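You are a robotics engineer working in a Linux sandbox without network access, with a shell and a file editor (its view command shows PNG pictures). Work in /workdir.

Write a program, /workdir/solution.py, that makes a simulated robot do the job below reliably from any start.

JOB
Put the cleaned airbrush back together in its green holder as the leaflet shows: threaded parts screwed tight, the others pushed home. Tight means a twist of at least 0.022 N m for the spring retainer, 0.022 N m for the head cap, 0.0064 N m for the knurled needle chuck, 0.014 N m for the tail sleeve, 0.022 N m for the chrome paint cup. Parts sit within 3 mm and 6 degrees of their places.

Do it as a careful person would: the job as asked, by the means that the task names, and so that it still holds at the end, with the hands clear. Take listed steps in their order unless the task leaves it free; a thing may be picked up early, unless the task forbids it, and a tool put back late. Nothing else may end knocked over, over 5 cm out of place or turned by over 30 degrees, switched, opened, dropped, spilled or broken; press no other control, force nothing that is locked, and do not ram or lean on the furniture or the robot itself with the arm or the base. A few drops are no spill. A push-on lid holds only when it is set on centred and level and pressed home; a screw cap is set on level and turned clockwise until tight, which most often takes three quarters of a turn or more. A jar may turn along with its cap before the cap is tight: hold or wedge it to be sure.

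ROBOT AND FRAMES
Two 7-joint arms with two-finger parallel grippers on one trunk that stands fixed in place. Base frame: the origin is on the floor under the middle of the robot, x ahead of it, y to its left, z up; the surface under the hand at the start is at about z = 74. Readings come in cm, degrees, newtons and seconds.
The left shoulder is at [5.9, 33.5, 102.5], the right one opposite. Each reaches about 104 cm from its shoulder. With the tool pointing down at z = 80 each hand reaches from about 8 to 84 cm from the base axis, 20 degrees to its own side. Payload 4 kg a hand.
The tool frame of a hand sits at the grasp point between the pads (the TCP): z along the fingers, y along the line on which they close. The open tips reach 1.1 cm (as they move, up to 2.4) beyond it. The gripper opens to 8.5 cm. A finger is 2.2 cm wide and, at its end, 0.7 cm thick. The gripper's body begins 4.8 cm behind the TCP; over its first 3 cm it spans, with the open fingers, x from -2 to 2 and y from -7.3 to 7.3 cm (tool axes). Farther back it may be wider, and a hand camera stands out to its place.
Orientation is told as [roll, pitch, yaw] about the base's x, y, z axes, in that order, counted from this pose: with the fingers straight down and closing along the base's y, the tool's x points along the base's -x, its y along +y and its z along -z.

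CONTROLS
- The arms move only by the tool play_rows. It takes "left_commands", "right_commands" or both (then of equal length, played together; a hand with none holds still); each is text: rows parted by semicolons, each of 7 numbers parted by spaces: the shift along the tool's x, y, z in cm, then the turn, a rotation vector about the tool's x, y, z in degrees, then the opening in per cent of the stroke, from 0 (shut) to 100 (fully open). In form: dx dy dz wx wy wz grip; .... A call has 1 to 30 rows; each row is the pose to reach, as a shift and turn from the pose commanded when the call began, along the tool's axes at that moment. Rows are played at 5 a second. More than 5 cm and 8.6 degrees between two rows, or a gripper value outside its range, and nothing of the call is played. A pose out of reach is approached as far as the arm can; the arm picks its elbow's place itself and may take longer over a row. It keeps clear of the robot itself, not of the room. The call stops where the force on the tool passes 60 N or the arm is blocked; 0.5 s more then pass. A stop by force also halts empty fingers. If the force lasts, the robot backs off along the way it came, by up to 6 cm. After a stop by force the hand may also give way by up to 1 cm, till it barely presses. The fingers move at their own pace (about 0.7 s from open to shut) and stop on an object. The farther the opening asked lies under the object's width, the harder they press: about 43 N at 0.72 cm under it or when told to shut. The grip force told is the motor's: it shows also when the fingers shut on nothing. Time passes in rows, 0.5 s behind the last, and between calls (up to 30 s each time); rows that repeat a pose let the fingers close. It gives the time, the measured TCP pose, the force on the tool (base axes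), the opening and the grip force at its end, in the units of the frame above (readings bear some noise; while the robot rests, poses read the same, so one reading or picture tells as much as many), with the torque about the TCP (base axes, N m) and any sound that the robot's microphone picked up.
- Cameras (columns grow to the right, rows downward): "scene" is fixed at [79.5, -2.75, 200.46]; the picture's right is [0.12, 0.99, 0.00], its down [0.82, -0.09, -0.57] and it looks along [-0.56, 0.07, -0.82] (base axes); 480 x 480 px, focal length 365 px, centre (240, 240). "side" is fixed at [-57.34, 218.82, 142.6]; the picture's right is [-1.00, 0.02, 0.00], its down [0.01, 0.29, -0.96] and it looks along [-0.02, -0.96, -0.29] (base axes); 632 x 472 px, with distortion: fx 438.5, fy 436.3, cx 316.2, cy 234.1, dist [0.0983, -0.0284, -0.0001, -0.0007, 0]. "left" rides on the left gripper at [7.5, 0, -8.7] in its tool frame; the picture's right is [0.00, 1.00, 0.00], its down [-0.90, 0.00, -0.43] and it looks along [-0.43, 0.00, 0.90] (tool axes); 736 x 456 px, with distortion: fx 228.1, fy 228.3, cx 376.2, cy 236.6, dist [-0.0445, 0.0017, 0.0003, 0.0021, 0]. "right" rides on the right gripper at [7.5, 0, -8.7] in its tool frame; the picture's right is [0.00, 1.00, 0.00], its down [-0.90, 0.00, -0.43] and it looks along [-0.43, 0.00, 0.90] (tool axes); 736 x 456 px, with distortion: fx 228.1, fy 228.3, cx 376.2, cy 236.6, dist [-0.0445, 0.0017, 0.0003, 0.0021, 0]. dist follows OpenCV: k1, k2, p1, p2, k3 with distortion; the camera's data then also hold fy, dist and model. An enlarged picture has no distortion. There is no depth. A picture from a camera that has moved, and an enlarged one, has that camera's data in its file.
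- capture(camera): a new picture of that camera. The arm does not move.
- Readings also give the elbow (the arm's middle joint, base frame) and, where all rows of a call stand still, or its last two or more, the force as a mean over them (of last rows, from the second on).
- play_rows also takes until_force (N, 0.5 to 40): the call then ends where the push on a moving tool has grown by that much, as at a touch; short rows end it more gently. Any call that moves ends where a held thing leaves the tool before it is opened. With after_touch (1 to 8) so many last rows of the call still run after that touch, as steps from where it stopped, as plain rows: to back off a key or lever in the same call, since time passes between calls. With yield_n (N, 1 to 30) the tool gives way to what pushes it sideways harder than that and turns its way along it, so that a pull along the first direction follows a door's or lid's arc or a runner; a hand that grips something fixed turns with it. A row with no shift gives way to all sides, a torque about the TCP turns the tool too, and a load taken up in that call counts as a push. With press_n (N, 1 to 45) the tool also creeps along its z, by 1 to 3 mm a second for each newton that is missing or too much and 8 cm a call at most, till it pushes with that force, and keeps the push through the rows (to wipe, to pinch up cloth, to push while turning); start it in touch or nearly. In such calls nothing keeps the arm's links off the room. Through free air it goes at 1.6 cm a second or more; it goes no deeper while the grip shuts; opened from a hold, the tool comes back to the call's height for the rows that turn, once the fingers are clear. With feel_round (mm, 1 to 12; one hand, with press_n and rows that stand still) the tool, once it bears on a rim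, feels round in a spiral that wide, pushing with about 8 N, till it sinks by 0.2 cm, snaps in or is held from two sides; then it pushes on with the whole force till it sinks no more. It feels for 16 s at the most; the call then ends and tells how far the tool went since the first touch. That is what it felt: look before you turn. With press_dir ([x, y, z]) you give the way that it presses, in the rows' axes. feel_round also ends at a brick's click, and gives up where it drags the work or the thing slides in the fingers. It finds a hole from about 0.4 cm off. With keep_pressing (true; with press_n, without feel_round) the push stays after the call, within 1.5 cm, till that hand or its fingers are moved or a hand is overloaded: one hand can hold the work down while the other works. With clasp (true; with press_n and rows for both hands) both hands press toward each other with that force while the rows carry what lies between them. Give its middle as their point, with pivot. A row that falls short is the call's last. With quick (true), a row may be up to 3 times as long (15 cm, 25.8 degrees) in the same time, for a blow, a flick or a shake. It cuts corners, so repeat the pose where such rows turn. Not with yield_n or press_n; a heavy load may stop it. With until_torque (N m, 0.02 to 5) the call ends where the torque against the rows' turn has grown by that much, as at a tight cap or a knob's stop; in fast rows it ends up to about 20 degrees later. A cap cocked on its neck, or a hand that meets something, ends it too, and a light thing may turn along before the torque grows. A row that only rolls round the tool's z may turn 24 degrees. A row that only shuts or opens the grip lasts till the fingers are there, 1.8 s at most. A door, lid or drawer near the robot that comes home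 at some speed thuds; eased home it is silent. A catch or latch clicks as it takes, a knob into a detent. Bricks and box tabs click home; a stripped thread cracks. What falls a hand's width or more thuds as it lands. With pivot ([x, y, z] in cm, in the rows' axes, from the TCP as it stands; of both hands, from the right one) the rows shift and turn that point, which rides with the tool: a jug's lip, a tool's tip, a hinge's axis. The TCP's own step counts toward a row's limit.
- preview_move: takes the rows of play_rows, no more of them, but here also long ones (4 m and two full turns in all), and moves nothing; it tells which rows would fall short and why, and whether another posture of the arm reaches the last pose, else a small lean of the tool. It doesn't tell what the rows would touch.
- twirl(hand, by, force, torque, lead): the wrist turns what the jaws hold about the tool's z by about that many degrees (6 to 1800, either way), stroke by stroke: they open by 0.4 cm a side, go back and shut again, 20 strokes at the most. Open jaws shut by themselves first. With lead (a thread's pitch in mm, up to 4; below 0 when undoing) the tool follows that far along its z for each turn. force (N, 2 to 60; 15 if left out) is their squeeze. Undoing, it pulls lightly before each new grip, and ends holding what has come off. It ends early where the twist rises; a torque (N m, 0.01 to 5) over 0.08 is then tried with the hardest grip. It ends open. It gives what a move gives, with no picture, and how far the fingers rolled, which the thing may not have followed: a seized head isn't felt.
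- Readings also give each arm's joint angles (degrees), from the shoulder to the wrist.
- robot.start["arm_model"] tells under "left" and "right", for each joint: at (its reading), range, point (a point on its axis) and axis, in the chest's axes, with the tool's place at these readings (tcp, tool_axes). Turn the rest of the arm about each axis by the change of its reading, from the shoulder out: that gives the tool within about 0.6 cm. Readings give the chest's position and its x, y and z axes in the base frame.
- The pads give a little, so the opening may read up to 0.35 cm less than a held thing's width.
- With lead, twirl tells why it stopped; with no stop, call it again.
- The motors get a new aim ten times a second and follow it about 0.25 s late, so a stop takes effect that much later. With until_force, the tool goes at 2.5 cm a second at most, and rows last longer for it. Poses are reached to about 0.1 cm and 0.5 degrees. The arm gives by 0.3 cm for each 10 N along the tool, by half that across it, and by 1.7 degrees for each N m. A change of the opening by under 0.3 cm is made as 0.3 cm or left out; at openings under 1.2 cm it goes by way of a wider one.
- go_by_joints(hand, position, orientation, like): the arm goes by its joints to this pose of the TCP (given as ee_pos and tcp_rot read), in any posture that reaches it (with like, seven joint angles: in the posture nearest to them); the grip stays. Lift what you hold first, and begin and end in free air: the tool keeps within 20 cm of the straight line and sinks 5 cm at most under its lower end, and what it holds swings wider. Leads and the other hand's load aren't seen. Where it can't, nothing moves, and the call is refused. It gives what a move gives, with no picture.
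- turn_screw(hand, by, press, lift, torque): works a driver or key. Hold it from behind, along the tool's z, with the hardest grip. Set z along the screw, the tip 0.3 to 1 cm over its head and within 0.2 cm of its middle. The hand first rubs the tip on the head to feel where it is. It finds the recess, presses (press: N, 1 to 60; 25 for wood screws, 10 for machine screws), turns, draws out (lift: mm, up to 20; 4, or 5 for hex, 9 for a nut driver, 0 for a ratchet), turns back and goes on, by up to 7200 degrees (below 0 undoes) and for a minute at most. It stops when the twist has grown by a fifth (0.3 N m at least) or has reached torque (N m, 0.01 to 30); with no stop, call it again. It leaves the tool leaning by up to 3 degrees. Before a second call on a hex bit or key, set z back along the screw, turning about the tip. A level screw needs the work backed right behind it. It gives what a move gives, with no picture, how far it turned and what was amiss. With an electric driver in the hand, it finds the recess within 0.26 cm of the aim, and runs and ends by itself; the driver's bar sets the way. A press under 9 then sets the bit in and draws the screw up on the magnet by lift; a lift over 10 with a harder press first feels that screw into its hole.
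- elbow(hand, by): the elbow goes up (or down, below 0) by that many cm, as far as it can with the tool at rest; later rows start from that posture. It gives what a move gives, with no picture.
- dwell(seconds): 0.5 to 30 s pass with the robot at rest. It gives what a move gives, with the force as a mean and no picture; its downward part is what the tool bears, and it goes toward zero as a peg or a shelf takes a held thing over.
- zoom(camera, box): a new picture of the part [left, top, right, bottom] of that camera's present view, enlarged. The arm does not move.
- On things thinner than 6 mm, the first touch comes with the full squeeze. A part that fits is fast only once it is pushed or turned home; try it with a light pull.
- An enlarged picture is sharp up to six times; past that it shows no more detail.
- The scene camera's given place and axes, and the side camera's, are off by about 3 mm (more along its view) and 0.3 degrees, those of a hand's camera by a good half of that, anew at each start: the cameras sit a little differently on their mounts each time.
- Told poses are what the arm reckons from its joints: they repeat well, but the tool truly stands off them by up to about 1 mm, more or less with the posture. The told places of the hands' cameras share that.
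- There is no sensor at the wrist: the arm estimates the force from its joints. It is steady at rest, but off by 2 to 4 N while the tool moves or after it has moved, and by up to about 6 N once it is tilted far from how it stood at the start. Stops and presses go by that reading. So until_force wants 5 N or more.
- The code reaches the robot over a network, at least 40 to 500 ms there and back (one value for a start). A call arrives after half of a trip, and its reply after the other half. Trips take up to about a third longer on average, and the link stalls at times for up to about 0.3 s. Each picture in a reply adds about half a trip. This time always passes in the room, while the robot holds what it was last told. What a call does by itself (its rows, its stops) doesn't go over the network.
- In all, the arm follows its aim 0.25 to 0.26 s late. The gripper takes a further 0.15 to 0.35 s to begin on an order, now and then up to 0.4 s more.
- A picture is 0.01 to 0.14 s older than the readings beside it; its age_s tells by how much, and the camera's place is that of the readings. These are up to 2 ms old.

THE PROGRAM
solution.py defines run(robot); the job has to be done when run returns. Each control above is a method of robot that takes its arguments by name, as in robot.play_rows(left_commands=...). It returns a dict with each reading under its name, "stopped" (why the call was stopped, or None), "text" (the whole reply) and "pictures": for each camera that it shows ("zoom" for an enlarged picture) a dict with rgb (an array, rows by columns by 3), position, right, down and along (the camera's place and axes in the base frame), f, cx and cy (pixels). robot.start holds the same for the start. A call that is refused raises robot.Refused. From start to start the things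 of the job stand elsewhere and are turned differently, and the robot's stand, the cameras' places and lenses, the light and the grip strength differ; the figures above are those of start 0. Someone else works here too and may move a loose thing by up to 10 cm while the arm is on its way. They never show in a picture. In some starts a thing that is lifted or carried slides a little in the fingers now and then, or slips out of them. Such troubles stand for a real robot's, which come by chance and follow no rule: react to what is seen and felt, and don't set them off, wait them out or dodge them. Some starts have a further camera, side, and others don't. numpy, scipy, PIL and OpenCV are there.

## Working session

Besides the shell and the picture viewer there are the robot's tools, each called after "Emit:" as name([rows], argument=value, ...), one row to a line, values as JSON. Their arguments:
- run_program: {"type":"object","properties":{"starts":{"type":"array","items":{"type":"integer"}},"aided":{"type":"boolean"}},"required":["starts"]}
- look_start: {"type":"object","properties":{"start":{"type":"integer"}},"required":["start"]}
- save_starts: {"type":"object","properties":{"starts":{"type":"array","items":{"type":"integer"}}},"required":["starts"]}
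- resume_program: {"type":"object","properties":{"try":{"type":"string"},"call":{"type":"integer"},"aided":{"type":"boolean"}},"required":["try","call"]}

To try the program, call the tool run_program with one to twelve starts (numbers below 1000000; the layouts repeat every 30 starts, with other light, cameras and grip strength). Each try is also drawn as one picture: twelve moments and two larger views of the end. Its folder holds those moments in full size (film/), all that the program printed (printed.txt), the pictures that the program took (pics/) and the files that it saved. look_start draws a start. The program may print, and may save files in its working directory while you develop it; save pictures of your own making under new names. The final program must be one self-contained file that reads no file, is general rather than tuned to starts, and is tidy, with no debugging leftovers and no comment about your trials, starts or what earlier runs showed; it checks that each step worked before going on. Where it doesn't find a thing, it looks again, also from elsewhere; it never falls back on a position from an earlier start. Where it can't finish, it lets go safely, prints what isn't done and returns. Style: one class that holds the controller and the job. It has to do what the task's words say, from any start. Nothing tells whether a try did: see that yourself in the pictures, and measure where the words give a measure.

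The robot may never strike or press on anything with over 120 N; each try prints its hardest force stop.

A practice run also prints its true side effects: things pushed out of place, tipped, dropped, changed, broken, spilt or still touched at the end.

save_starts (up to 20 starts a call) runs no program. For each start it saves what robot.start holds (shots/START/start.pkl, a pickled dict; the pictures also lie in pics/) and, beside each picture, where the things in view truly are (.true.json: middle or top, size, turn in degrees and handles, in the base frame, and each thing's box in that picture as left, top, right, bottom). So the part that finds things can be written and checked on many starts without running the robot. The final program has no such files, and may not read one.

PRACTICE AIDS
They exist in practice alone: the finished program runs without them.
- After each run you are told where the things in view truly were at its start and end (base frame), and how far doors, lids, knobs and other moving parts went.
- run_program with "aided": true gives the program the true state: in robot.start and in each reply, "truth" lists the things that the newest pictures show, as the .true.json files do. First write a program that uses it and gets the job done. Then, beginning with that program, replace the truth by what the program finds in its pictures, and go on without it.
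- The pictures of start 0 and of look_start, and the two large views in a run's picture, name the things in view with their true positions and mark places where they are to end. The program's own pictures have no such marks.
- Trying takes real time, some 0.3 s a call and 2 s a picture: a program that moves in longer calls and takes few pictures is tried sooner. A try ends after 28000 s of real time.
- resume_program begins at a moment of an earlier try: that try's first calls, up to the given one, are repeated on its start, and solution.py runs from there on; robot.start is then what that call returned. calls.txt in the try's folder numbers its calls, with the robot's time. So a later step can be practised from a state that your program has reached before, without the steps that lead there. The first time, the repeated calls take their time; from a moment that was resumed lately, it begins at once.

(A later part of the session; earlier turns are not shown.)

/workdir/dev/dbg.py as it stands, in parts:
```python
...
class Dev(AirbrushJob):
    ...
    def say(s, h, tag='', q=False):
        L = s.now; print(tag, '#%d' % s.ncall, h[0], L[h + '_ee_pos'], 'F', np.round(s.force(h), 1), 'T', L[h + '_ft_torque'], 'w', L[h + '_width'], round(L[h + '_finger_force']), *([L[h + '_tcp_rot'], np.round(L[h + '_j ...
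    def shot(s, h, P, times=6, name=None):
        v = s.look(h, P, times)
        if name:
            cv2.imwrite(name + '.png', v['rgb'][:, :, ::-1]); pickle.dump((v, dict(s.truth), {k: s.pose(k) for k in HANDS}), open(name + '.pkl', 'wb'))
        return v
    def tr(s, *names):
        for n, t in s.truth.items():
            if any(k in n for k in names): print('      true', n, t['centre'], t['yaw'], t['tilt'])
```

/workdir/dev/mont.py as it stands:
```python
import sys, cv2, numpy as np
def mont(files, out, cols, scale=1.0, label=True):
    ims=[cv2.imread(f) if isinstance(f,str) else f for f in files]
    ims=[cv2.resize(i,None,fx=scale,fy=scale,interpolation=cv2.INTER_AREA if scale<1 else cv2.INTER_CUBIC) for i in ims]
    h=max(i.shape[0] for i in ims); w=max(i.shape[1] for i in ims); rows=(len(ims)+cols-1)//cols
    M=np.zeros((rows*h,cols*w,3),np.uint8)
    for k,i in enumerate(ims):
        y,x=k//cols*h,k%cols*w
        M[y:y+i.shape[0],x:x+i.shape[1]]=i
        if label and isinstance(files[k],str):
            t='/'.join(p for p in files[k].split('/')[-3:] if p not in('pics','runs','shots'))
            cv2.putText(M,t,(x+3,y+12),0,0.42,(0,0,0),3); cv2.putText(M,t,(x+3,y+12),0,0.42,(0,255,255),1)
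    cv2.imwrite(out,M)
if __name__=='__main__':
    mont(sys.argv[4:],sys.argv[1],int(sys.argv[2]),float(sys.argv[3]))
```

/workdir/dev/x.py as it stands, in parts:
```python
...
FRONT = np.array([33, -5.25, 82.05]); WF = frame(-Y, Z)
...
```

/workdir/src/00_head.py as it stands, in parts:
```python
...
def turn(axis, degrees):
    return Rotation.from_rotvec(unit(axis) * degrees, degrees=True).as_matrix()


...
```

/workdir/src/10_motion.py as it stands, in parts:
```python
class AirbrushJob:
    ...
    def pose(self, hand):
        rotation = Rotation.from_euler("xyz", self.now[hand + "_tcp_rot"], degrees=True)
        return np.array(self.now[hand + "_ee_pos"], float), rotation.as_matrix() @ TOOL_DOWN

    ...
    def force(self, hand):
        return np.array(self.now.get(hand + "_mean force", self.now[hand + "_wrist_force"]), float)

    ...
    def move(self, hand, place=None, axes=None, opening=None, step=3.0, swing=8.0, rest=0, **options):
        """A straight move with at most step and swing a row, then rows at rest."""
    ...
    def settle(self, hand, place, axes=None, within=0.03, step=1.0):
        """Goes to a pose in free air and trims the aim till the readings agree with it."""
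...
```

```bash
cd /workdir; cat dev/x.py dev/dbg.py dev/mk.sh dev/off.py dev/consts.py; ls dev runs/032_start7 runs/032_start7/pics
```

```text
L, R = 'left', 'right'
T4 = turn(X, -4); D = T4 @ Y; HOLE = np.array([33, -12.74, 82.5]) - Z * 0.12; W = frame(D, Z)
def leave(j, h=R, d=D, op=2.0, back=4):
    j.move(h, j.pose(h)[0]); j.set_opening(h, op); j.move(h, j.aim[h][0] - d * back, step=1); j.move(h, j.aim[h][0] - d * 3 + Z * 12)
def pick(j, name, xy, top, hold, dia, h=R, grip=0):
    A = frame(-Z, -SIDE[h] * Y); z = top - hold + tip_reach(dia)
    j.travel(h, [*xy, 97], A); j.move(h, [*xy, z + 4], opening=dia + 1.2)
    j.settle(h, [*xy, z]); j.shot(h, [*xy, top - 1], 6, name + '_pick'); j.set_opening(h, grip); j.say(h, 'gripped')
    j.move(h, [*xy, z + 3], step=0.5); j.say(h, 'lifted'); j.shot(h, [*xy, top + 1], 6, name + '_held'); j.move(h, [*xy, 97]); j.tr(name)
def bring(j, name, P, h=R, A=W, at=HOLE):
    d = A[:, 2]
    j.travel(h, [max(P[0], 35), P[1] - d[1] * 5, 95], A, 80); j.move(h, P - d * 2 + Z * 3); j.settle(h, P, A); j.say(h, 'in line')
    j.shot(h, at, 6, name + '_w'); j.shot(OTHER[h], at, 4, name + '_s'); j.tr(name)
def creep(j, name, n, step=0.25, limit=18, h=R, d=D):
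    f0 = j.force(h) @ d
    for k in range(n):
        j.move(h, j.aim[h][0] + d * step, step=0.1, rest=2); j.say(h, '%.2f' % (step * k + step))
        if f0 - j.force(h) @ d > limit: break
    j.shot(OTHER[h], j.pose(h)[0] + d * 3, 4, name + '_in'); j.tr(name)
def roll_of(j, h, A): return np.degrees(np.arctan2(*(j.pose(h)[1][:, 0] @ A)[[1, 0]]))
def screw(j, name, n, force, torque, h=R, A=W, at=HOLE - D, lead=0.7, more=0, shots=True):
    for k in range(n):
        j.aim[h] = j.pose(h)
        j.move(h, None, turn(A[:, 2], -30) @ A, opening=j.width(h), swing=20, rest=1)
        t0 = j.now['t']; r = j.call('twirl', hand=h, by=60, force=force, torque=torque, lead=lead)
        t = [t for n_, t in j.truth.items() if name in n_][0]
        print('   ', k, 'dt %.1f' % (r['t'] - t0), 'roll %.0f' % roll_of(j, h, A), r[h + '_ee_pos'], r[h + '_width'], t['centre'], t['yaw'])
        if shots: j.shot(OTHER[h], at, 6, f'{name}{k:02d}')
        if 'stopped' in r['text']:
            if not more: break
            more -= 1
    j.aim[h] = j.pose(h); j.opening[h] = j.width(h)
FRONT = np.array([33, -5.25, 82.05]); WF = frame(-Y, Z)
def unsteady(j, h):
    j.set_opening(h, 3); j.move(h, j.aim[h][0] + Z * 4, step=1); j.move(h, j.aim[h][0] + Z * 10); j.travel(h, [40, 25 * SIDE[h], 100], frame(-Z, -SIDE[h] * Y))
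def steady(j, h):
    j.travel(h, [33, -9.3, 97], frame(-Z, -SIDE[h] * Y)); j.move(h, [33, -9.3, 88], opening=3); j.settle(h, [33, -9.3, 83.9]); j.set_opening(h, 0); j.say(h, 'steady')

import pickle, sys, types
np.set_printoptions(precision=2, suppress=True, linewidth=200)
_START = pickle.load(open('/workdir/shots/7/start.pkl', 'rb')) if False else None
class Dev(AirbrushJob):
    ncall = 0
    def __init__(s, robot):
        if 'arm_model' not in robot.start: robot.start['arm_model'] = ARM_MODEL
        robot.start.setdefault('pictures', {})
        for h in HANDS:
            if h not in robot.start['pictures']:
                robot.start['pictures'][h] = dict(LENS, rgb=np.zeros((456, 736, 3), np.uint8))
        s.truth = {}
        super().__init__(robot)
    def call(s, control, **kw):
        r = super().call(control, **kw); s.ncall += 1
        for t in r.get('truth', []): s.truth[t['name']] = t
        if control not in ('zoom', 'capture'):
            out = [l for l in r['text'].split('\n') if l and not l.startswith(('t:', 'left_', 'right_', 'chest', 'left joints allow', 'right joints allow', 'stops so far')) and 'as was asked' not in l]
            if out: print('   >>', s.ncall, ' | '.join(out)[:300])
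        return r
    def say(s, h, tag='', q=False):
        L = s.now; print(tag, '#%d' % s.ncall, h[0], L[h + '_ee_pos'], 'F', np.round(s.force(h), 1), 'T', L[h + '_ft_torque'], 'w', L[h + '_width'], round(L[h + '_finger_force']), *([L[h + '_tcp_rot'], np.round(L[h + '_joint angles'])] if q else []))
    def shot(s, h, P, times=6, name=None):
        v = s.look(h, P, times)
        if name:
            cv2.imwrite(name + '.png', v['rgb'][:, :, ::-1]); pickle.dump((v, dict(s.truth), {k: s.pose(k) for k in HANDS}), open(name + '.pkl', 'wb'))
        return v
    def tr(s, *names):
        for n, t in s.truth.items():
            if any(k in n for k in names): print('      true', n, t['centre'], t['yaw'], t['tilt'])
#!/bin/bash
cd /workdir; cat src/[0-8]*.py dev/consts.py dev/dbg.py "$@" > solution.py; python3 -m py_compile solution.py
import glob, os, sys
os.chdir('/workdir'); sys.path.insert(0, 'dev')
exec(''.join(open(f).read() for f in sorted(glob.glob('src/[0-8]*.py')) + ['dev/consts.py', 'dev/dbg.py']))
from mont import mont
J = Dev(types.SimpleNamespace(start=pickle.load(open('shots/0/start.pkl', 'rb'))))
def load(f): return pickle.load(open(f + '.pkl', 'rb'))
def ray(v, px): return unit(v['axes'] @ np.r_[(np.array(px, float) - v['centre']) / v['focal'], 1])
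def circles(v, base, axis, prof, scale=2, box=None, col=(0, 0, 255)):
    im = cv2.resize(v['rgb'][:, :, ::-1], None, fx=scale, fy=scale, interpolation=cv2.INTER_CUBIC); A = frame(axis, [0.3, 0.5, 0.81])
    t = np.radians(np.arange(0, 360, 10))
    for h, r in prof:
        for p in J.project(v, np.array(base) + A[:, 2] * h + r * (np.outer(np.cos(t), A[:, 0]) + np.outer(np.sin(t), A[:, 1]))):
            cv2.circle(im, tuple(int(round((x + .5) * scale - .5)) for x in p), 1, col, -1)
    return im if box is None else im[box[1] * scale:box[3] * scale, box[0] * scale:box[2] * scale]
ARM_MODEL = {'left': {'at': [41.68, 21.5, -6.81, 81.43, 2.57, 77.18, 131.4], 'range': [[-175.0, 175.0], [-126.0, 126.0], [-175.0, 175.0], [2.0, 145.0], [-175.0, 175.0], [-117.0, 117.0], [-175.0, 175.0]], 'point': [[6.0, 33.0, -12.84], [6.36, 33.4, 0.0], [12.54, 28.75, 19.57], [17.83, 23.2, 39.17], [30.8, 7.53, 34.59], [37.62, -0.23, 32.24], [37.62, -0.25, 15.5]], 'axis': [[0.0, 0.0, -1.0], [0.6649, 0.7469, 0.0], [0.2738, -0.2437, 0.9304], [0.7426, 0.6683, -0.0435], [0.6452, -0.7313, -0.2214], [0.7499, 0.6615, 0.0003], [0.0006, -0.0003, -1.0]], 'slides': [False, False, False, False, False, False, False], 'tcp': [37.63, -0.25, 1.29], 'tool_axes': [[-1.0, -0.0003, -0.0006], [-0.0003, 1.0, -0.0003], [0.0006, -0.0003, -1.0]]}, 'right': {'at': [39.15, 34.6, 81.74, 90.43, -34.27, 84.91, -135.67], 'range': [[-175.0, 175.0], [-126.0, 126.0], [-175.0, 175.0], [2.0, 145.0], [-175.0, 175.0], [-117.0, 117.0], [-175.0, 175.0]], 'point': [[6.0, -33.0, -12.84], [6.34, -33.42, 0.0], [16.01, -26.37, 17.32], [25.62, -18.43, 34.27], [40.83, -32.52, 32.09], [48.4, -39.87, 31.16], [48.4, -39.89, 14.41]], 'axis': [[0.0, 0.0, 1.0], [-0.6314, 0.7755, 0.0], [-0.4404, -0.3586, -0.8231], [0.5409, 0.6257, -0.562], [-0.7132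, 0.6954, 0.0878], [0.698, 0.7161, -0.0013], [0.0002, 0.0017, 1.0]], 'slides': [False, False, False, False, False, False, False], 'tcp': [48.4, -39.91, 0.21], 'tool_axes': [[-1.0, -0.0011, 0.0002], [-0.0011, 1.0, -0.0017], [-0.0002, -0.0017, -1.0]]}}
LENS = {'f': 228.1, 'fy': 228.3, 'cx': 376.2, 'cy': 236.6, 'dist': [-0.0445, 0.0017, 0.0003, 0.0021, 0.0]}
dev:
consts.py
dbg.py
e1.py
k1.py
k2.py
kin.py
lib.py
mk.sh
mont.py
off.py
truth.py
x.py

runs/032_start7:
a.pkl
a.png
b.pkl
b.png
c.pkl
c.png
calls.txt
film
film.png
pics
printed.txt
solution.py

runs/032_start7/pics:
582_zoom.json
582_zoom.png
597_zoom.json
597_zoom.png
599_zoom.json
599_zoom.png
601_zoom.json
601_zoom.png
```

```bash
cd /workdir; cat solution.py | tail -30; cat runs/032_start7/printed.txt | tail -60; python3 dev/mont.py v/a.png 2 1 runs/032_start7/a.png runs/032_start7/b.png runs/032_start7/c.png 2>&1 | tail -3; cat dev/mont.py
```

```text
def screw(j, name, n, force, torque, h=R, A=W, at=HOLE - D, lead=0.7, more=0, shots=True):
    for k in range(n):
        j.aim[h] = j.pose(h)
        j.move(h, None, turn(A[:, 2], -30) @ A, opening=j.width(h), swing=20, rest=1)
        t0 = j.now['t']; r = j.call('twirl', hand=h, by=60, force=force, torque=torque, lead=lead)
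        t = [t for n_, t in j.truth.items() if name in n_][0]
        print('   ', k, 'dt %.1f' % (r['t'] - t0), 'roll %.0f' % roll_of(j, h, A), r[h + '_ee_pos'], r[h + '_width'], t['centre'], t['yaw'])
        if shots: j.shot(OTHER[h], at, 6, f'{name}{k:02d}')
        if 'stopped' in r['text']:
            if not more: break
            more -= 1
    j.aim[h] = j.pose(h); j.opening[h] = j.width(h)
FRONT = np.array([33, -5.25, 82.05]); WF = frame(-Y, Z)
def unsteady(j, h):
    j.set_opening(h, 3); j.move(h, j.aim[h][0] + Z * 4, step=1); j.move(h, j.aim[h][0] + Z * 10); j.travel(h, [40, 25 * SIDE[h], 100], frame(-Z, -SIDE[h] * Y))
def steady(j, h):
    j.travel(h, [33, -9.3, 97], frame(-Z, -SIDE[h] * Y)); j.move(h, [33, -9.3, 88], opening=3); j.settle(h, [33, -9.3, 83.9]); j.set_opening(h, 0); j.say(h, 'steady')
def run(robot):
    j = Dev(robot); j.opening = {L: 0.3, R: 0}
    P = np.array([32.9, -2.0, 82.08])
    j.settle(L, P, WF, within=0.02); j.say(L, 'start')
    j.move(L, j.aim[L][0] - Y * 0.8, step=0.1, rest=2); j.say(L, 'in'); j.tr('nozzle', 'barrel')
    for a in (12, -12, 12, -12, 0):
        j.move(L, None, turn(Y, a) @ WF, swing=6, rest=1); j.say(L, 'roll'); j.tr('nozzle')
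    j.shot(R, FRONT, 6, 'a')
    P1 = j.aim[L][0]
    j.play(L, [(P1 + 0.12 * np.array([np.cos(t), 0, np.sin(t)]), WF) for t in np.radians(np.arange(0, 720, 45))] + [(P1, WF)] * 3); j.say(L, 'circled'); j.tr('nozzle', 'barrel')
    j.shot(R, FRONT, 6, 'b')
    j.move(L, rest=3, press_n=14, feel_round=2); j.say(L, 'felt'); j.tr('nozzle', 'barrel')
    j.shot(R, FRONT, 6, 'c')
start #8 l [32.92, -1.97, 82.07] F [2.3 5.2 0.3] T [0.42, 0.0, -0.54] w 0.68 40
in #9 l [32.89, -2.54, 82.05] F [ 1.4 12.8  1.9] T [0.39, 0.0, -0.57] w 0.68 40
      true bare airbrush barrel [32.9, -9.5, 80.6] -170.0 90
      true brass nozzle [32.9, -4.4, 82.1] -105.0 90
roll #10 l [32.91, -2.56, 82.05] F [ 2.5 11.3  2.6] T [0.55, -0.05, -0.87] w 0.68 39
      true brass nozzle [32.9, -4.5, 82.1] -3.0 90
roll #11 l [32.92, -2.59, 82.04] F [ 2.1 11.7  2. ] T [0.5, 0.07, -0.59] w 0.68 40
      true brass nozzle [32.9, -4.5, 82.1] -179.0 90
roll #12 l [32.91, -2.63, 82.06] F [ 1.4 11.7  2.7] T [0.5, 0.08, -0.57] w 0.68 39
      true brass nozzle [32.9, -4.5, 82.1] -3.0 90
roll #13 l [32.91, -2.64, 82.05] F [ 2.8 11.7  1.1] T [0.45, -0.12, -0.6] w 0.68 39
      true brass nozzle [32.9, -4.5, 82.1] -179.0 90
roll #14 l [32.91, -2.65, 82.05] F [ 2.5 11.6  1.6] T [0.35, -0.1, -0.9] w 0.68 40
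      true brass nozzle [32.9, -4.5, 82.1] -98.0 90
circled #16 l [32.91, -2.66, 82.05] F [ 2.4 11.8  1.7] T [0.38, -0.09, -0.87] w 0.68 39
      true bare airbrush barrel [32.9, -9.5, 80.6] -174.0 90
      true brass nozzle [32.9, -4.5, 82.1] -101.0 90
   >> 18 the left tool went since the first touch: [0.03, -0.11, 0.03]
felt #18 l [32.94, -2.75, 82.05] F [ 2.  14.2  2.9] T [0.55, 0.01, -0.81] w 0.68 39
      true bare airbrush barrel [32.9, -9.6, 80.6] -145.0 90
      true brass nozzle [32.9, -4.6, 82.1] 173.0 90
import sys, cv2, numpy as np
def mont(files, out, cols, scale=1.0, label=True):
    ims=[cv2.imread(f) if isinstance(f,str) else f for f in files]
    ims=[cv2.resize(i,None,fx=scale,fy=scale,interpolation=cv2.INTER_AREA if scale<1 else cv2.INTER_CUBIC) for i in ims]
    h=max(i.shape[0] for i in ims); w=max(i.shape[1] for i in ims); rows=(len(ims)+cols-1)//cols
    M=np.zeros((rows*h,cols*w,3),np.uint8)
    for k,i in enumerate(ims):
        y,x=k//cols*h,k%cols*w
        M[y:y+i.shape[0],x:x+i.shape[1]]=i
        if label and isinstance(files[k],str):
            t='/'.join(p for p in files[k].split('/')[-3:] if p not in('pics','runs','shots'))
            cv2.putText(M,t,(x+3,y+12),0,0.42,(0,0,0),3); cv2.putText(M,t,(x+3,y+12),0,0.42,(0,255,255),1)
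    cv2.imwrite(out,M)
if __name__=='__main__':
    mont(sys.argv[4:],sys.argv[1],int(sys.argv[2]),float(sys.argv[3]))
```

View /workdir/v/a.png

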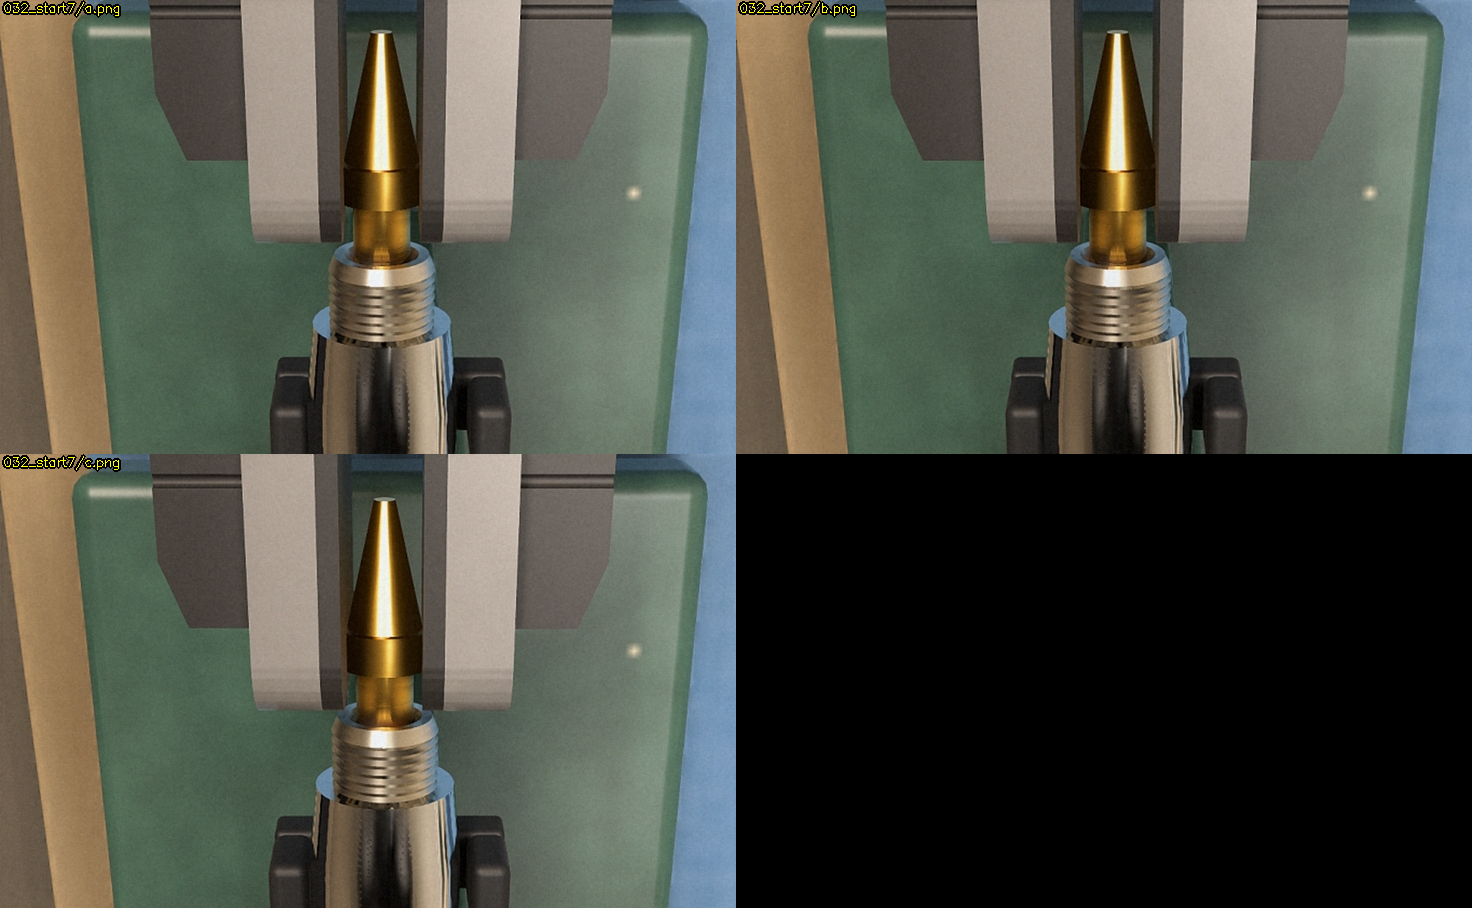

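```bash
cd /workdir; grep -h heard runs/0{1,2,3}*/printed.txt | head; grep -n "tube" -B3 -A14 runs/019_start7/printed.txt | tail -32; cat > dev/e1.py <<'E'
def run(robot):
    j = Dev(robot); j.opening = {L: 0.3, R: 0}
    j.say(L, 'start'); j.say(R, 'start')
    j.aim[L] = (np.array([32.9, -2.85, 82.06]), WF)
    j.aim[L] = j.pose(L)
    for k in range(9):
        j.move(L, j.aim[L][0] - Y * 0.12, step=0.1, rest=2); j.say(L, 'in %d' % k); j.tr('nozzle', 'barrel')
        if k % 2 == 1:
            for a in (10, -10, 0):
                j.move(L, None, turn(Y, a) @ WF, swing=6, rest=1)
            j.say(L, 'rolled'); j.say(R, ''); j.shot(R, FRONT, 6, 'a%d' % k)
        if j.sounds or j.force(L)[1] > 34: break
    j.shot(R, FRONT, 6, 'z')
E
dev/mk.sh dev/x.py dev/e1.py
```

```text
   >> heard: snap
   >> 40 heard: snap
   >> 63 heard: thud | stopped (left hand): the held thing left the tool; the commanded pose is now the measured one
2-[ 33.   -12.74  82.5 ]
3-in line #8 r [33.01, -19.2, 82.83] F [-3.9 -0.6  1.9] T [-0.09, -0.34, -0.75] w 0.43 41 [-3.1, 86.2, -93.1] [-42.  74. -11. 122. 125. -69.   6.]
4-      true bare airbrush barrel [33.0, -9.3, 80.8] 101.0 86
5:      true needle tube [33.0, -15.6, 82.8] -94.0 86
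6-in line #12 r [32.99, -19.21, 82.85] F [-4.2 -0.5  3. ] T [-0.4, -0.03, -0.59] w 0.43 41 [85.4, 29.8, -2.3] [-53.  77. -25. 122. 134. -57.  56.]
7-      true bare airbrush barrel [33.0, -9.3, 80.8] 100.0 86
8:      true needle tube [33.0, -15.6, 82.8] -2.0 86
9-in line #22 r [33.03, -19.23, 82.84] F [-5.4 -0.7  2.3] T [-0.38, -0.48, -0.86] w 0.43 41 [-1.6, 85.8, -91.5] [-41.  73. -11. 122. 126. -69.   6.]
10-0.25 #23 r [32.94, -19.02, 82.83] F [-4.6 -1.4  2.3] T [-0.21, -0.12, -0.77] w 0.43 41
11-0.50 #24 r [33.0, -18.76, 82.79] F [-4.5 -0.6  3. ] T [-0.52, -0.27, -0.76] w 0.43 41
12-0.75 #25 r [32.98, -18.51, 82.79] F [-4.1 -1.3  2.8] T [-0.41, -0.28, -0.73] w 0.43 40
13-1.00 #26 r [33.03, -18.25, 82.77] F [-4.1 -2.5  2.4] T [-0.42, -0.38, -0.64] w 0.43 42
14:      true needle tube [33.0, -14.6, 82.7] -92.0 86
15-1.25 #28 r [32.99, -18.02, 82.77] F [-2.7 -1.4  2.8] T [-0.32, -0.33, -0.69] w 0.43 40
16-1.50 #29 r [33.03, -17.74, 82.75] F [-3.6 -0.7  2.2] T [-0.22, -0.27, -0.6] w 0.43 41
17-1.75 #30 r [33.0, -17.5, 82.74] F [-4.  -1.   2.7] T [-0.31, -0.3, -0.84] w 0.43 41
18-2.00 #31 r [33.01, -17.25, 82.7] F [-5.2 -0.3  2.6] T [-0.37, -0.36, -0.78] w 0.43 40
19:      true needle tube [32.9, -13.6, 82.6] -92.0 86
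20-2.25 #33 r [33.0, -17.04, 82.69] F [-4.4 -0.9  2.6] T [-0.33, -0.45, -0.76] w 0.43 41
21-2.50 #34 r [33.0, -16.75, 82.66] F [-5.3 -1.2  2.6] T [-0.19, -0.39, -0.86] w 0.43 41
22-2.75 #35 r [33.0, -16.54, 82.66] F [-5.  -1.7  1.7] T [-0.13, -0.31, -0.77] w 0.43 41
23-3.00 #36 r [33.03, -16.21, 82.65] F [-3.9 -1.5  2.1] T [-0.29, -0.38, -0.88] w 0.43 41
24:      true needle tube [33.0, -12.6, 82.5] -92.0 86
25-3.25 #38 r [33.01, -16.07, 82.61] F [-3.1 -3.9  3.6] T [-0.61, -0.4, -0.6] w 0.43 41
26-3.50 #39 r [33.03, -16.04, 82.58] F [-3.6 -8.2  4.6] T [-0.43, -0.27, -0.53] w 0.43 41
27-   >> 40 heard: snap
28-3.75 #40 r [33.04, -15.93, 82.57] F [ -3.9 -11.1   4.4] T [-0.25, -0.42, -0.67] w 0.43 41
29-4.00 #41 r [33.07, -15.87, 82.59] F [ -5.8 -17.3   6. ] T [-0.24, -0.44, -0.66] w 0.43 40
30:      true needle tube [33.0, -12.3, 82.5] -91.0 86
31-      true bare airbrush barrel [33.0, -9.3, 80.9] 96.0 86
32:      true needle tube [33.0, -12.3, 82.5] -91.0 86
```

Emit:
resume_program(try="runs/032_start7", call=524, aided=true)

```text
start 7: the program ran to its end; ended at 1067 s after 26 calls; force stops 0; side effects: ab body is still touched; ab nozzle is still touched; picture: runs/033_start7/film.png
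truly, at the start (base frame, cm): airbrush holder middle [43.0, -11.5, 78.5], turned -90.0 degrees; bare airbrush barrel middle [32.7, -11.8, 75.5], turned 0.0 degrees; return spring middle [46.5, -23.0, 77.0], turned -90.0 degrees; trigger button middle [32.5, -23.0, 77.1], turned -90.0 degrees; needle tube middle [39.5, -23.0, 77.1], turned -90.0 degrees; spring retainer middle [32.5, -30.0, 76.9], turned -90.0 degrees; brass nozzle middle [36.0, 0.0, 77.3], turned -90.0 degrees; head cap middle [44.0, 0.0, 77.2], turned -90.0 degrees; long needle middle [39.5, -36.9, 80.8], turned -90.0 degrees; knurled needle chuck middle [39.5, -30.0, 77.1], turned -90.0 degrees; tail sleeve middle [46.5, -30.0, 77.7], turned -90.0 degrees; chrome paint cup middle [41.3, 6.8, 76.0], turned 75.0 degrees; paint cup lid middle [53.5, -14.4, 75.8], turned -143.0 degrees; airbrush board middle [42.0, -11.5, 76.7], turned -90.0 degrees; airbrush leaflet middle [70.2, -2.8, 87.3], turned -98.0 degrees; orange t-shirt middle [67.3, -65.2, 77.6], its own corners (two of the hem, then the upper outer ends) [[67.8, -73.1, 74.5], [66.9, -65.9, 74.5], [77.1, -60.2, 74.5], [59.6, -70.7, 74.5]], the middle of its top edge [69.6, -56.8, 74.9], 21% lying open
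truly, at the end (base frame, cm): airbrush holder middle [33.0, -10.2, 78.6], turned -91.0 degrees; bare airbrush barrel middle [33.0, -9.8, 80.6], turned -124.0 degrees; trigger button middle [33.0, -10.3, 83.3], turned -92.0 degrees; needle tube middle [32.9, -12.9, 82.1], turned 123.0 degrees; spring retainer middle [32.9, -13.5, 82.1], turned 7.0 degrees; brass nozzle middle [33.0, -5.1, 82.1], turned 72.0 degrees; head cap middle [43.9, -0.1, 77.2], turned -90.0 degrees; knurled needle chuck middle [39.4, -30.1, 77.1], turned -90.0 degrees; tail sleeve middle [46.4, -30.1, 77.7], turned -90.0 degrees; chrome paint cup middle [41.2, 6.7, 76.1], turned 77.0 degrees; paint cup lid middle [53.4, -14.6, 75.8], turned -143.0 degrees; airbrush board middle [41.9, -11.6, 76.7], turned -90.0 degrees; airbrush leaflet middle [70.2, -2.8, 87.3], turned -98.0 degrees
r [33.14, -9.4, 83.95] F [ 1.6 -2.3 -1. ] T [-0.56, -0.39, -0.27] w 1.27 44
in 0 #1 l [32.95, -2.74, 82.04] F [-1.7 16.9  3.6] T [0.55, -0.05, -0.93] w 0.68 39
      true bare airbrush barrel [32.9, -9.6, 80.6] -150.0 90
      true brass nozzle [33.0, -4.7, 82.1] 74.0 90
in 1 #2 l [32.96, -2.76, 82.04] F [-1.8 19.2  4.1] T [0.56, -0.06, -0.92] w 0.68 40
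      true bare airbrush barrel [32.9, -9.6, 80.6] -147.0 90
      true brass nozzle [33.0, -4.7, 82.1] 72.0 90
rolled #5 l [32.99, -2.83, 82.04] F [ 0.1 18.1  2. ] T [0.22, 0.04, -0.89] w 0.68 40
 #5 r [33.17, -9.44, 83.95] F [ 2.2 -3.1 -1.1] T [-0.58, -0.36, -0.31] w 1.27 44
in 2 #7 l [32.99, -2.84, 82.03] F [-0.8 19.8  2.2] T [0.24, 0.06, -0.9] w 0.68 40
      true bare airbrush barrel [32.9, -9.6, 80.6] -148.0 90
      true brass nozzle [33.0, -4.8, 82.1] 34.0 91
in 3 #8 l [33.0, -2.86, 82.04] F [-1.  22.   2.6] T [0.24, 0.07, -0.93] w 0.68 40
      true bare airbrush barrel [32.9, -9.6, 80.6] -143.0 90
      true brass nozzle [33.0, -4.8, 82.1] 35.0 91
rolled #11 l [32.99, -2.97, 82.03] F [-1.3 20.1  3. ] T [0.4, -0.1, -1.08] w 0.68 40
 #11 r [33.18, -9.49, 83.97] F [ 2.5 -4.3 -1.1] T [-0.6, -0.36, -0.3] w 1.27 44
in 4 #13 l [32.99, -2.99, 82.06] F [-1.5 21.8  2.1] T [0.45, -0.1, -1.05] w 0.68 39
      true bare airbrush barrel [32.9, -9.7, 80.6] -135.0 90
      true brass nozzle [33.0, -4.9, 82.1] 30.0 91
in 5 #14 l [33.0, -3.01, 82.06] F [-1.8 24.5  3.8] T [0.42, -0.08, -1.04] w 0.68 39
      true bare airbrush barrel [33.0, -9.7, 80.7] -134.0 90
      true brass nozzle [33.0, -4.9, 82.1] 35.0 91
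rolled #17 l [33.03, -3.11, 82.04] F [-2.6 21.6  3.2] T [0.3, 0.0, -0.73] w 0.68 40
 #17 r [33.21, -9.55, 83.94] F [ 3.4 -5.1 -0.3] T [-0.56, -0.25, -0.28] w 1.27 44
in 6 #19 l [33.02, -3.14, 82.06] F [-1.5 23.3  2.6] T [0.33, -0.01, -0.72] w 0.68 40
      true bare airbrush barrel [33.0, -9.7, 80.6] -129.0 90
      true brass nozzle [33.0, -5.0, 82.1] 43.0 91
in 7 #20 l [33.05, -3.15, 82.04] F [-2.8 26.3  4.2] T [0.3, 0.0, -0.76] w 0.68 39
      true bare airbrush barrel [33.0, -9.8, 80.7] -127.0 90
      true brass nozzle [33.0, -5.0, 82.1] 45.0 91
rolled #23 l [33.04, -3.26, 82.02] F [-2.1 23.8  4.1] T [0.59, -0.13, -0.74] w 0.68 39
 #23 r [33.2, -9.63, 83.94] F [ 3.4 -7.2  0.9] T [-0.43, -0.3, -0.26] w 1.27 44
in 8 #25 l [33.03, -3.29, 82.04] F [-1.1 25.1  3.2] T [0.59, -0.09, -0.73] w 0.68 40
      true bare airbrush barrel [33.0, -9.8, 80.6] -124.0 90
      true brass nozzle [33.0, -5.1, 82.1] 72.0 92
```

```bash
cd /workdir; python3 dev/mont.py v/a.png 2 0.9 runs/033_start7/a1.png runs/033_start7/a3.png runs/033_start7/a5.png runs/033_start7/z.png; ls start0 start0/pics; ls runs/00*; 
```

```text
start0:
pics

start0/pics:
000_left.json
000_left.png
000_right.json
000_right.png
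000_scene.json
000_scene.png
000_side.json
000_side.png
runs/002_start1:
pics

runs/003_start0:
calls.txt
film
film.png
pics
printed.txt
solution.py

runs/004_start0:
calls.txt
film
film.png
panel_01.png
panel_02.png
panel_03.png
panel_04.png
panel_05.png
panel_06.png
panel_07.png
panel_08.png
panel_09.png
panel_10.png
panel_11.png
panel_12.png
panel_13.png
panel_14.png
panel_15.png
pics
printed.txt
solution.py

runs/005_start7:
calls.txt
film
film.png
pics
printed.txt
solution.py
z_barrel.pkl
z_barrel.png
z_cap.pkl
z_cap.png
z_chuck.pkl
z_chuck.png
z_cup.pkl
z_cup.png
z_holder.pkl
z_holder.png
z_lid.pkl
z_lid.png
z_nozzle.pkl
z_nozzle.png
z_retainer.pkl
z_retainer.png
z_spring.pkl
z_spring.png
z_tail.pkl
z_tail.png
z_trigger.pkl
z_trigger.png
z_tube.pkl
z_tube.png

runs/006_start7:
bar_top.pkl
bar_top.png
calls.txt
cap_side.pkl
cap_side.png
film
film.png
hold_front.pkl
hold_front.png
hold_side.pkl
hold_side.png
hold_top.pkl
hold_top.png
noz_side.pkl
noz_side.png
pics
printed.txt
solution.py

runs/007_start7:
bar_above.pkl
bar_above.png
bar_held.pkl
bar_held.png
bar_in.pkl
bar_in.png
calls.txt
film
film.png
pics
printed.txt
solution.py

runs/008_start7:
bar_above.pkl
bar_above.png
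bar_held.pkl
bar_held.png
bar_in.pkl
bar_in.png
bar_pull.pkl
bar_pull.png
calls.txt
film
film.png
pics
printed.txt
solution.py

runs/009_start7:
calls.txt
film
film.png
pics
printed.txt
pull.pkl
pull.png
rest.pkl
rest.png
solution.py
```

View /workdir/v/a.png

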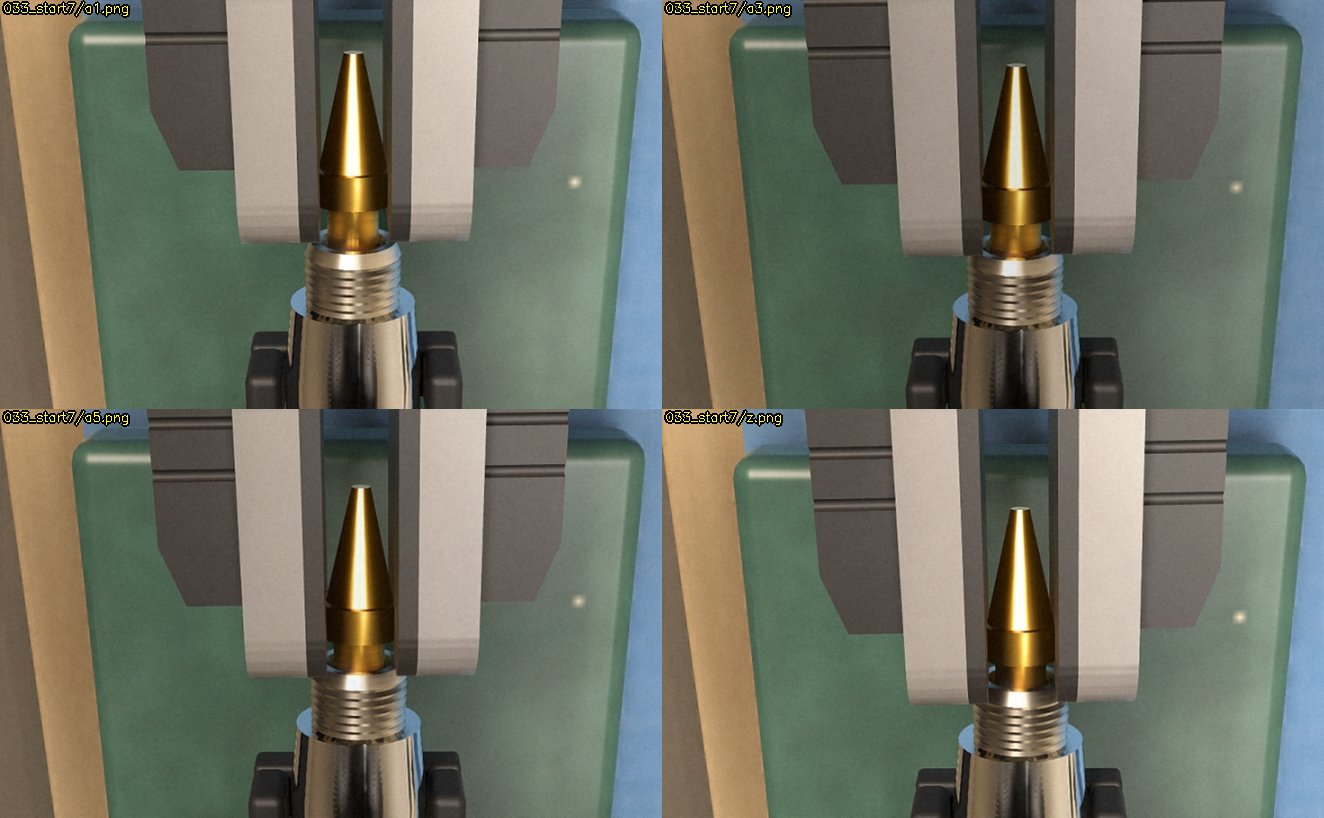

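```bash
cd /workdir; tail -3 runs/033_start7/calls.txt | cut -c1-150; cat > dev/e1.py <<'E'
def run(robot):
    j = Dev(robot); j.opening = {L: 0.3, R: 0}
    P = np.array([32.93, -2.0, 82.06])
    j.settle(L, P, WF, within=0.02); j.say(L, 'start'); f0 = j.force(L)[1]
    j.move(L, j.aim[L][0] - Y * 0.75, step=0.1, rest=2); j.say(L, 'in'); j.tr('nozzle', 'barrel')
    for k in range(7):
        for a in (30, -30, 0):
            j.move(L, None, turn(Y, a) @ WF, swing=10, rest=1 if a else 3)
        j.say(L, 'rolled'); j.tr('nozzle')
        j.shot(R, FRONT, 6, 'a%d' % k)
        if j.sounds: break
        j.move(L, j.aim[L][0] - Y * np.clip((f0 + 9 + k - j.force(L)[1]) * 0.04, 0, 0.3), step=0.1, rest=2); j.say(L, 'in %d' % k)
    j.tr('nozzle', 'barrel')
    j.shot(R, FRONT, 6, 'z')
E
dev/mk.sh dev/x.py dev/e1.py
```

```text
548 1065.1 s zoom
549 1066.8 s play_rows
550 1067.2 s zoom
```

Emit:
resume_program(try="runs/028_start7", call=505, aided=true)

```text
start 7: the program ran to its end; ended at 1059 s after 45 calls; force stops 0; side effects: ab body is still touched; ab nozzle is still touched; picture: runs/034_start7/film.png
truly, at the start (base frame, cm): airbrush holder middle [43.0, -11.5, 78.5], turned -90.0 degrees; bare airbrush barrel middle [32.7, -11.8, 75.5], turned 0.0 degrees; return spring middle [46.5, -23.0, 77.0], turned -90.0 degrees; trigger button middle [32.5, -23.0, 77.1], turned -90.0 degrees; needle tube middle [39.5, -23.0, 77.1], turned -90.0 degrees; spring retainer middle [32.5, -30.0, 76.9], turned -90.0 degrees; brass nozzle middle [36.0, 0.0, 77.3], turned -90.0 degrees; head cap middle [44.0, 0.0, 77.2], turned -90.0 degrees; long needle middle [39.5, -36.9, 80.8], turned -90.0 degrees; knurled needle chuck middle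 [39.5, -30.0, 77.1], turned -90.0 degrees; tail sleeve middle [46.5, -30.0, 77.7], turned -90.0 degrees; chrome paint cup middle [41.3, 6.8, 76.0], turned 75.0 degrees; paint cup lid middle [53.5, -14.4, 75.8], turned -143.0 degrees; airbrush board middle [42.0, -11.5, 76.7], turned -90.0 degrees; airbrush leaflet middle [70.2, -2.8, 87.3], turned -98.0 degrees; orange t-shirt middle [67.3, -65.2, 77.6], its own corners (two of the hem, then the upper outer ends) [[67.8, -73.1, 74.5], [66.9, -65.9, 74.5], [77.1, -60.2, 74.5], [59.6, -70.7, 74.5]], the middle of its top edge [69.6, -56.8, 74.9], 21% lying open
truly, at the end (base frame, cm): airbrush holder middle [32.9, -10.1, 78.6], turned -90.0 degrees; bare airbrush barrel middle [32.9, -9.7, 80.6], turned -126.0 degrees; trigger button middle [32.9, -10.1, 83.3], turned -91.0 degrees; needle tube middle [32.8, -12.8, 82.0], turned 126.0 degrees; spring retainer middle [32.8, -13.4, 82.0], turned 7.0 degrees; brass nozzle middle [32.9, -4.9, 82.1], turned 13.0 degrees; head cap middle [43.9, -0.1, 77.2], turned -90.0 degrees; knurled needle chuck middle [39.4, -30.1, 77.1], turned -90.0 degrees; tail sleeve middle [46.4, -30.1, 77.7], turned -90.0 degrees; chrome paint cup middle [41.2, 6.8, 76.1], turned 77.0 degrees; paint cup lid middle [53.4, -14.5, 75.8], turned -143.0 degrees; airbrush board middle [41.9, -11.6, 76.7], turned -90.0 degrees; airbrush leaflet middle [70.2, -2.8, 87.3], turned -98.0 degrees
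start #8 l [32.95, -2.0, 82.08] F [3.6 6.4 1.5] T [0.67, -0.03, -0.69] w 0.68 39
in #9 l [32.9, -2.54, 82.04] F [ 1.5 12.9  2. ] T [0.58, -0.01, -0.49] w 0.68 40
      true bare airbrush barrel [32.9, -9.5, 80.6] -179.0 90
      true brass nozzle [32.9, -4.4, 82.1] -133.0 90
rolled #12 l [32.92, -2.61, 82.01] F [ 2.  11.4  1.7] T [0.53, 0.05, -0.64] w 0.68 39
      true brass nozzle [32.9, -4.5, 82.1] 6.0 90
in 0 #14 l [32.92, -2.61, 82.01] F [ 1.7 13.5  2. ] T [0.53, 0.04, -0.65] w 0.68 40
rolled #17 l [32.91, -2.67, 82.0] F [ 2.4 14.6  1.2] T [0.47, -0.08, -0.71] w 0.68 39
      true brass nozzle [32.9, -4.6, 82.1] 14.0 90
in 1 #19 l [32.91, -2.67, 82.0] F [ 2.5 14.5  1.4] T [0.48, -0.07, -0.7] w 0.68 39
rolled #22 l [32.93, -2.76, 82.0] F [ 2.4 12.9  0.2] T [0.54, -0.17, -0.83] w 0.68 39
      true brass nozzle [32.9, -4.6, 82.1] 10.0 90
in 2 #24 l [32.93, -2.76, 82.0] F [ 2.3 15.   0.5] T [0.51, -0.17, -0.86] w 0.68 40
rolled #27 l [32.9, -2.89, 81.97] F [ 1.5 13.8  0.8] T [0.45, -0.17, -0.84] w 0.68 40
      true brass nozzle [32.9, -4.7, 82.1] 16.0 91
in 3 #29 l [32.9, -2.9, 81.97] F [ 1.  18.5  1.9] T [0.44, -0.15, -0.87] w 0.68 39
rolled #32 l [32.92, -3.03, 81.99] F [ 2.2 13.  -0.2] T [0.4, -0.06, -0.92] w 0.68 39
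      true brass nozzle [32.9, -4.8, 82.1] 10.0 91
in 4 #34 l [32.92, -3.05, 82.0] F [ 1.6 19.9  1. ] T [0.36, -0.08, -0.97] w 0.68 40
rolled #37 l [32.93, -3.17, 82.0] F [ 1.9 20.   0.9] T [0.37, 0.0, -0.87] w 0.68 39
      true brass nozzle [32.9, -4.8, 82.1] 17.0 91
in 5 #39 l [32.93, -3.17, 82.0] F [ 1.8 20.1  0.9] T [0.37, 0.02, -0.87] w 0.68 40
rolled #42 l [32.9, -3.21, 81.99] F [ 1.  16.3  0. ] T [0.21, 0.04, -0.56] w 0.68 39
      true brass nozzle [32.9, -4.9, 82.1] 15.0 91
in 6 #44 l [32.9, -3.23, 82.0] F [ 0.6 21.1  1.1] T [0.16, 0.03, -0.58] w 0.68 40
      true bare airbrush barrel [32.9, -9.7, 80.6] -126.0 90
      true brass nozzle [32.9, -4.9, 82.1] 13.0 91
```

```bash
cd /workdir; python3 - <<'E'
import cv2,sys
sys.path.insert(0,'dev')
from mont import mont
ims=[cv2.imread(f'runs/034_start7/{n}.png')[:,230:520] for n in ['a0','a1','a2','a3','a4','a5','a6','z']]
mont(ims,'v/a.png',4,1.0)
ims=[cv2.imread(f'runs/004_start0/panel_{k:02d}.png') for k in (7,8,9)]
print([i.shape for i in ims])
mont(ims,'v/b.png',3,0.7)
E
```

```text
[(454, 736, 3), (454, 736, 3), (454, 736, 3)]
```

View /workdir/v/a.png

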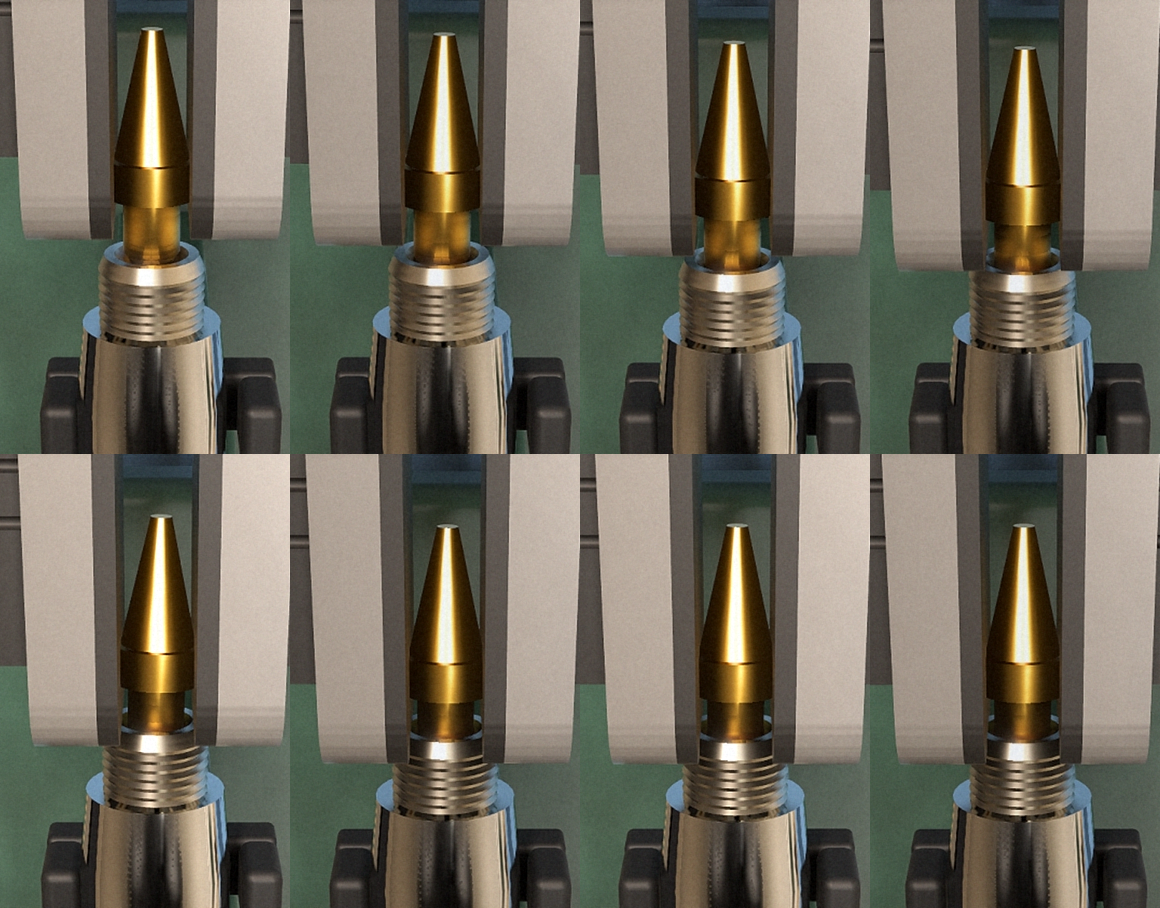

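View /workdir/v/b.png

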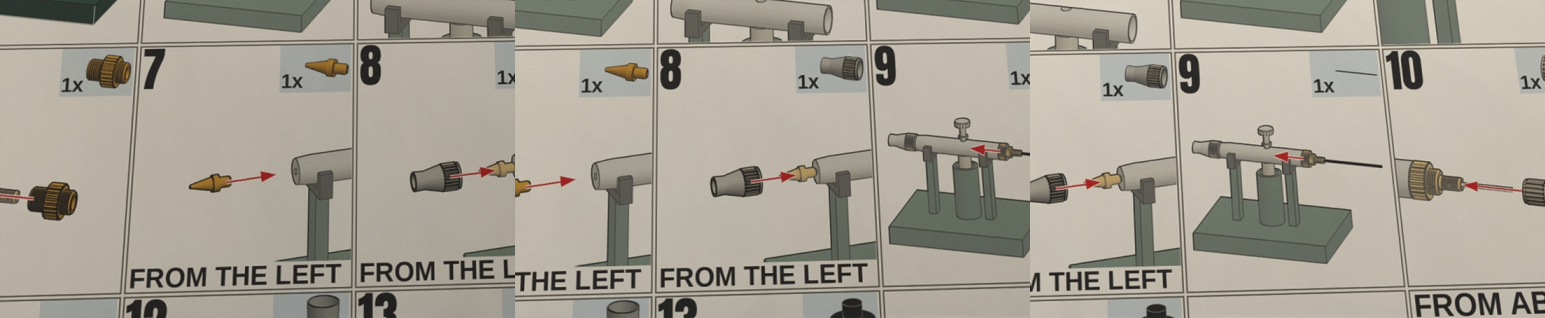

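```bash
cd /workdir; python3 - <<'E'
import cv2,sys
sys.path.insert(0,'dev')
from mont import mont
a=cv2.imread('runs/004_start0/panel_08.png')[190:310,260:490]
b=cv2.imread('runs/004_start0/panel_07.png')[190:320,260:510]
c=cv2.imread('runs/004_start0/panel_09.png')[150:280,230:480]
d=cv2.imread('runs/004_start0/panel_06.png')[190:320,240:490]
mont([a,b,c,d],'v/a.png',2,3)
E
```

```text
(no output)
```

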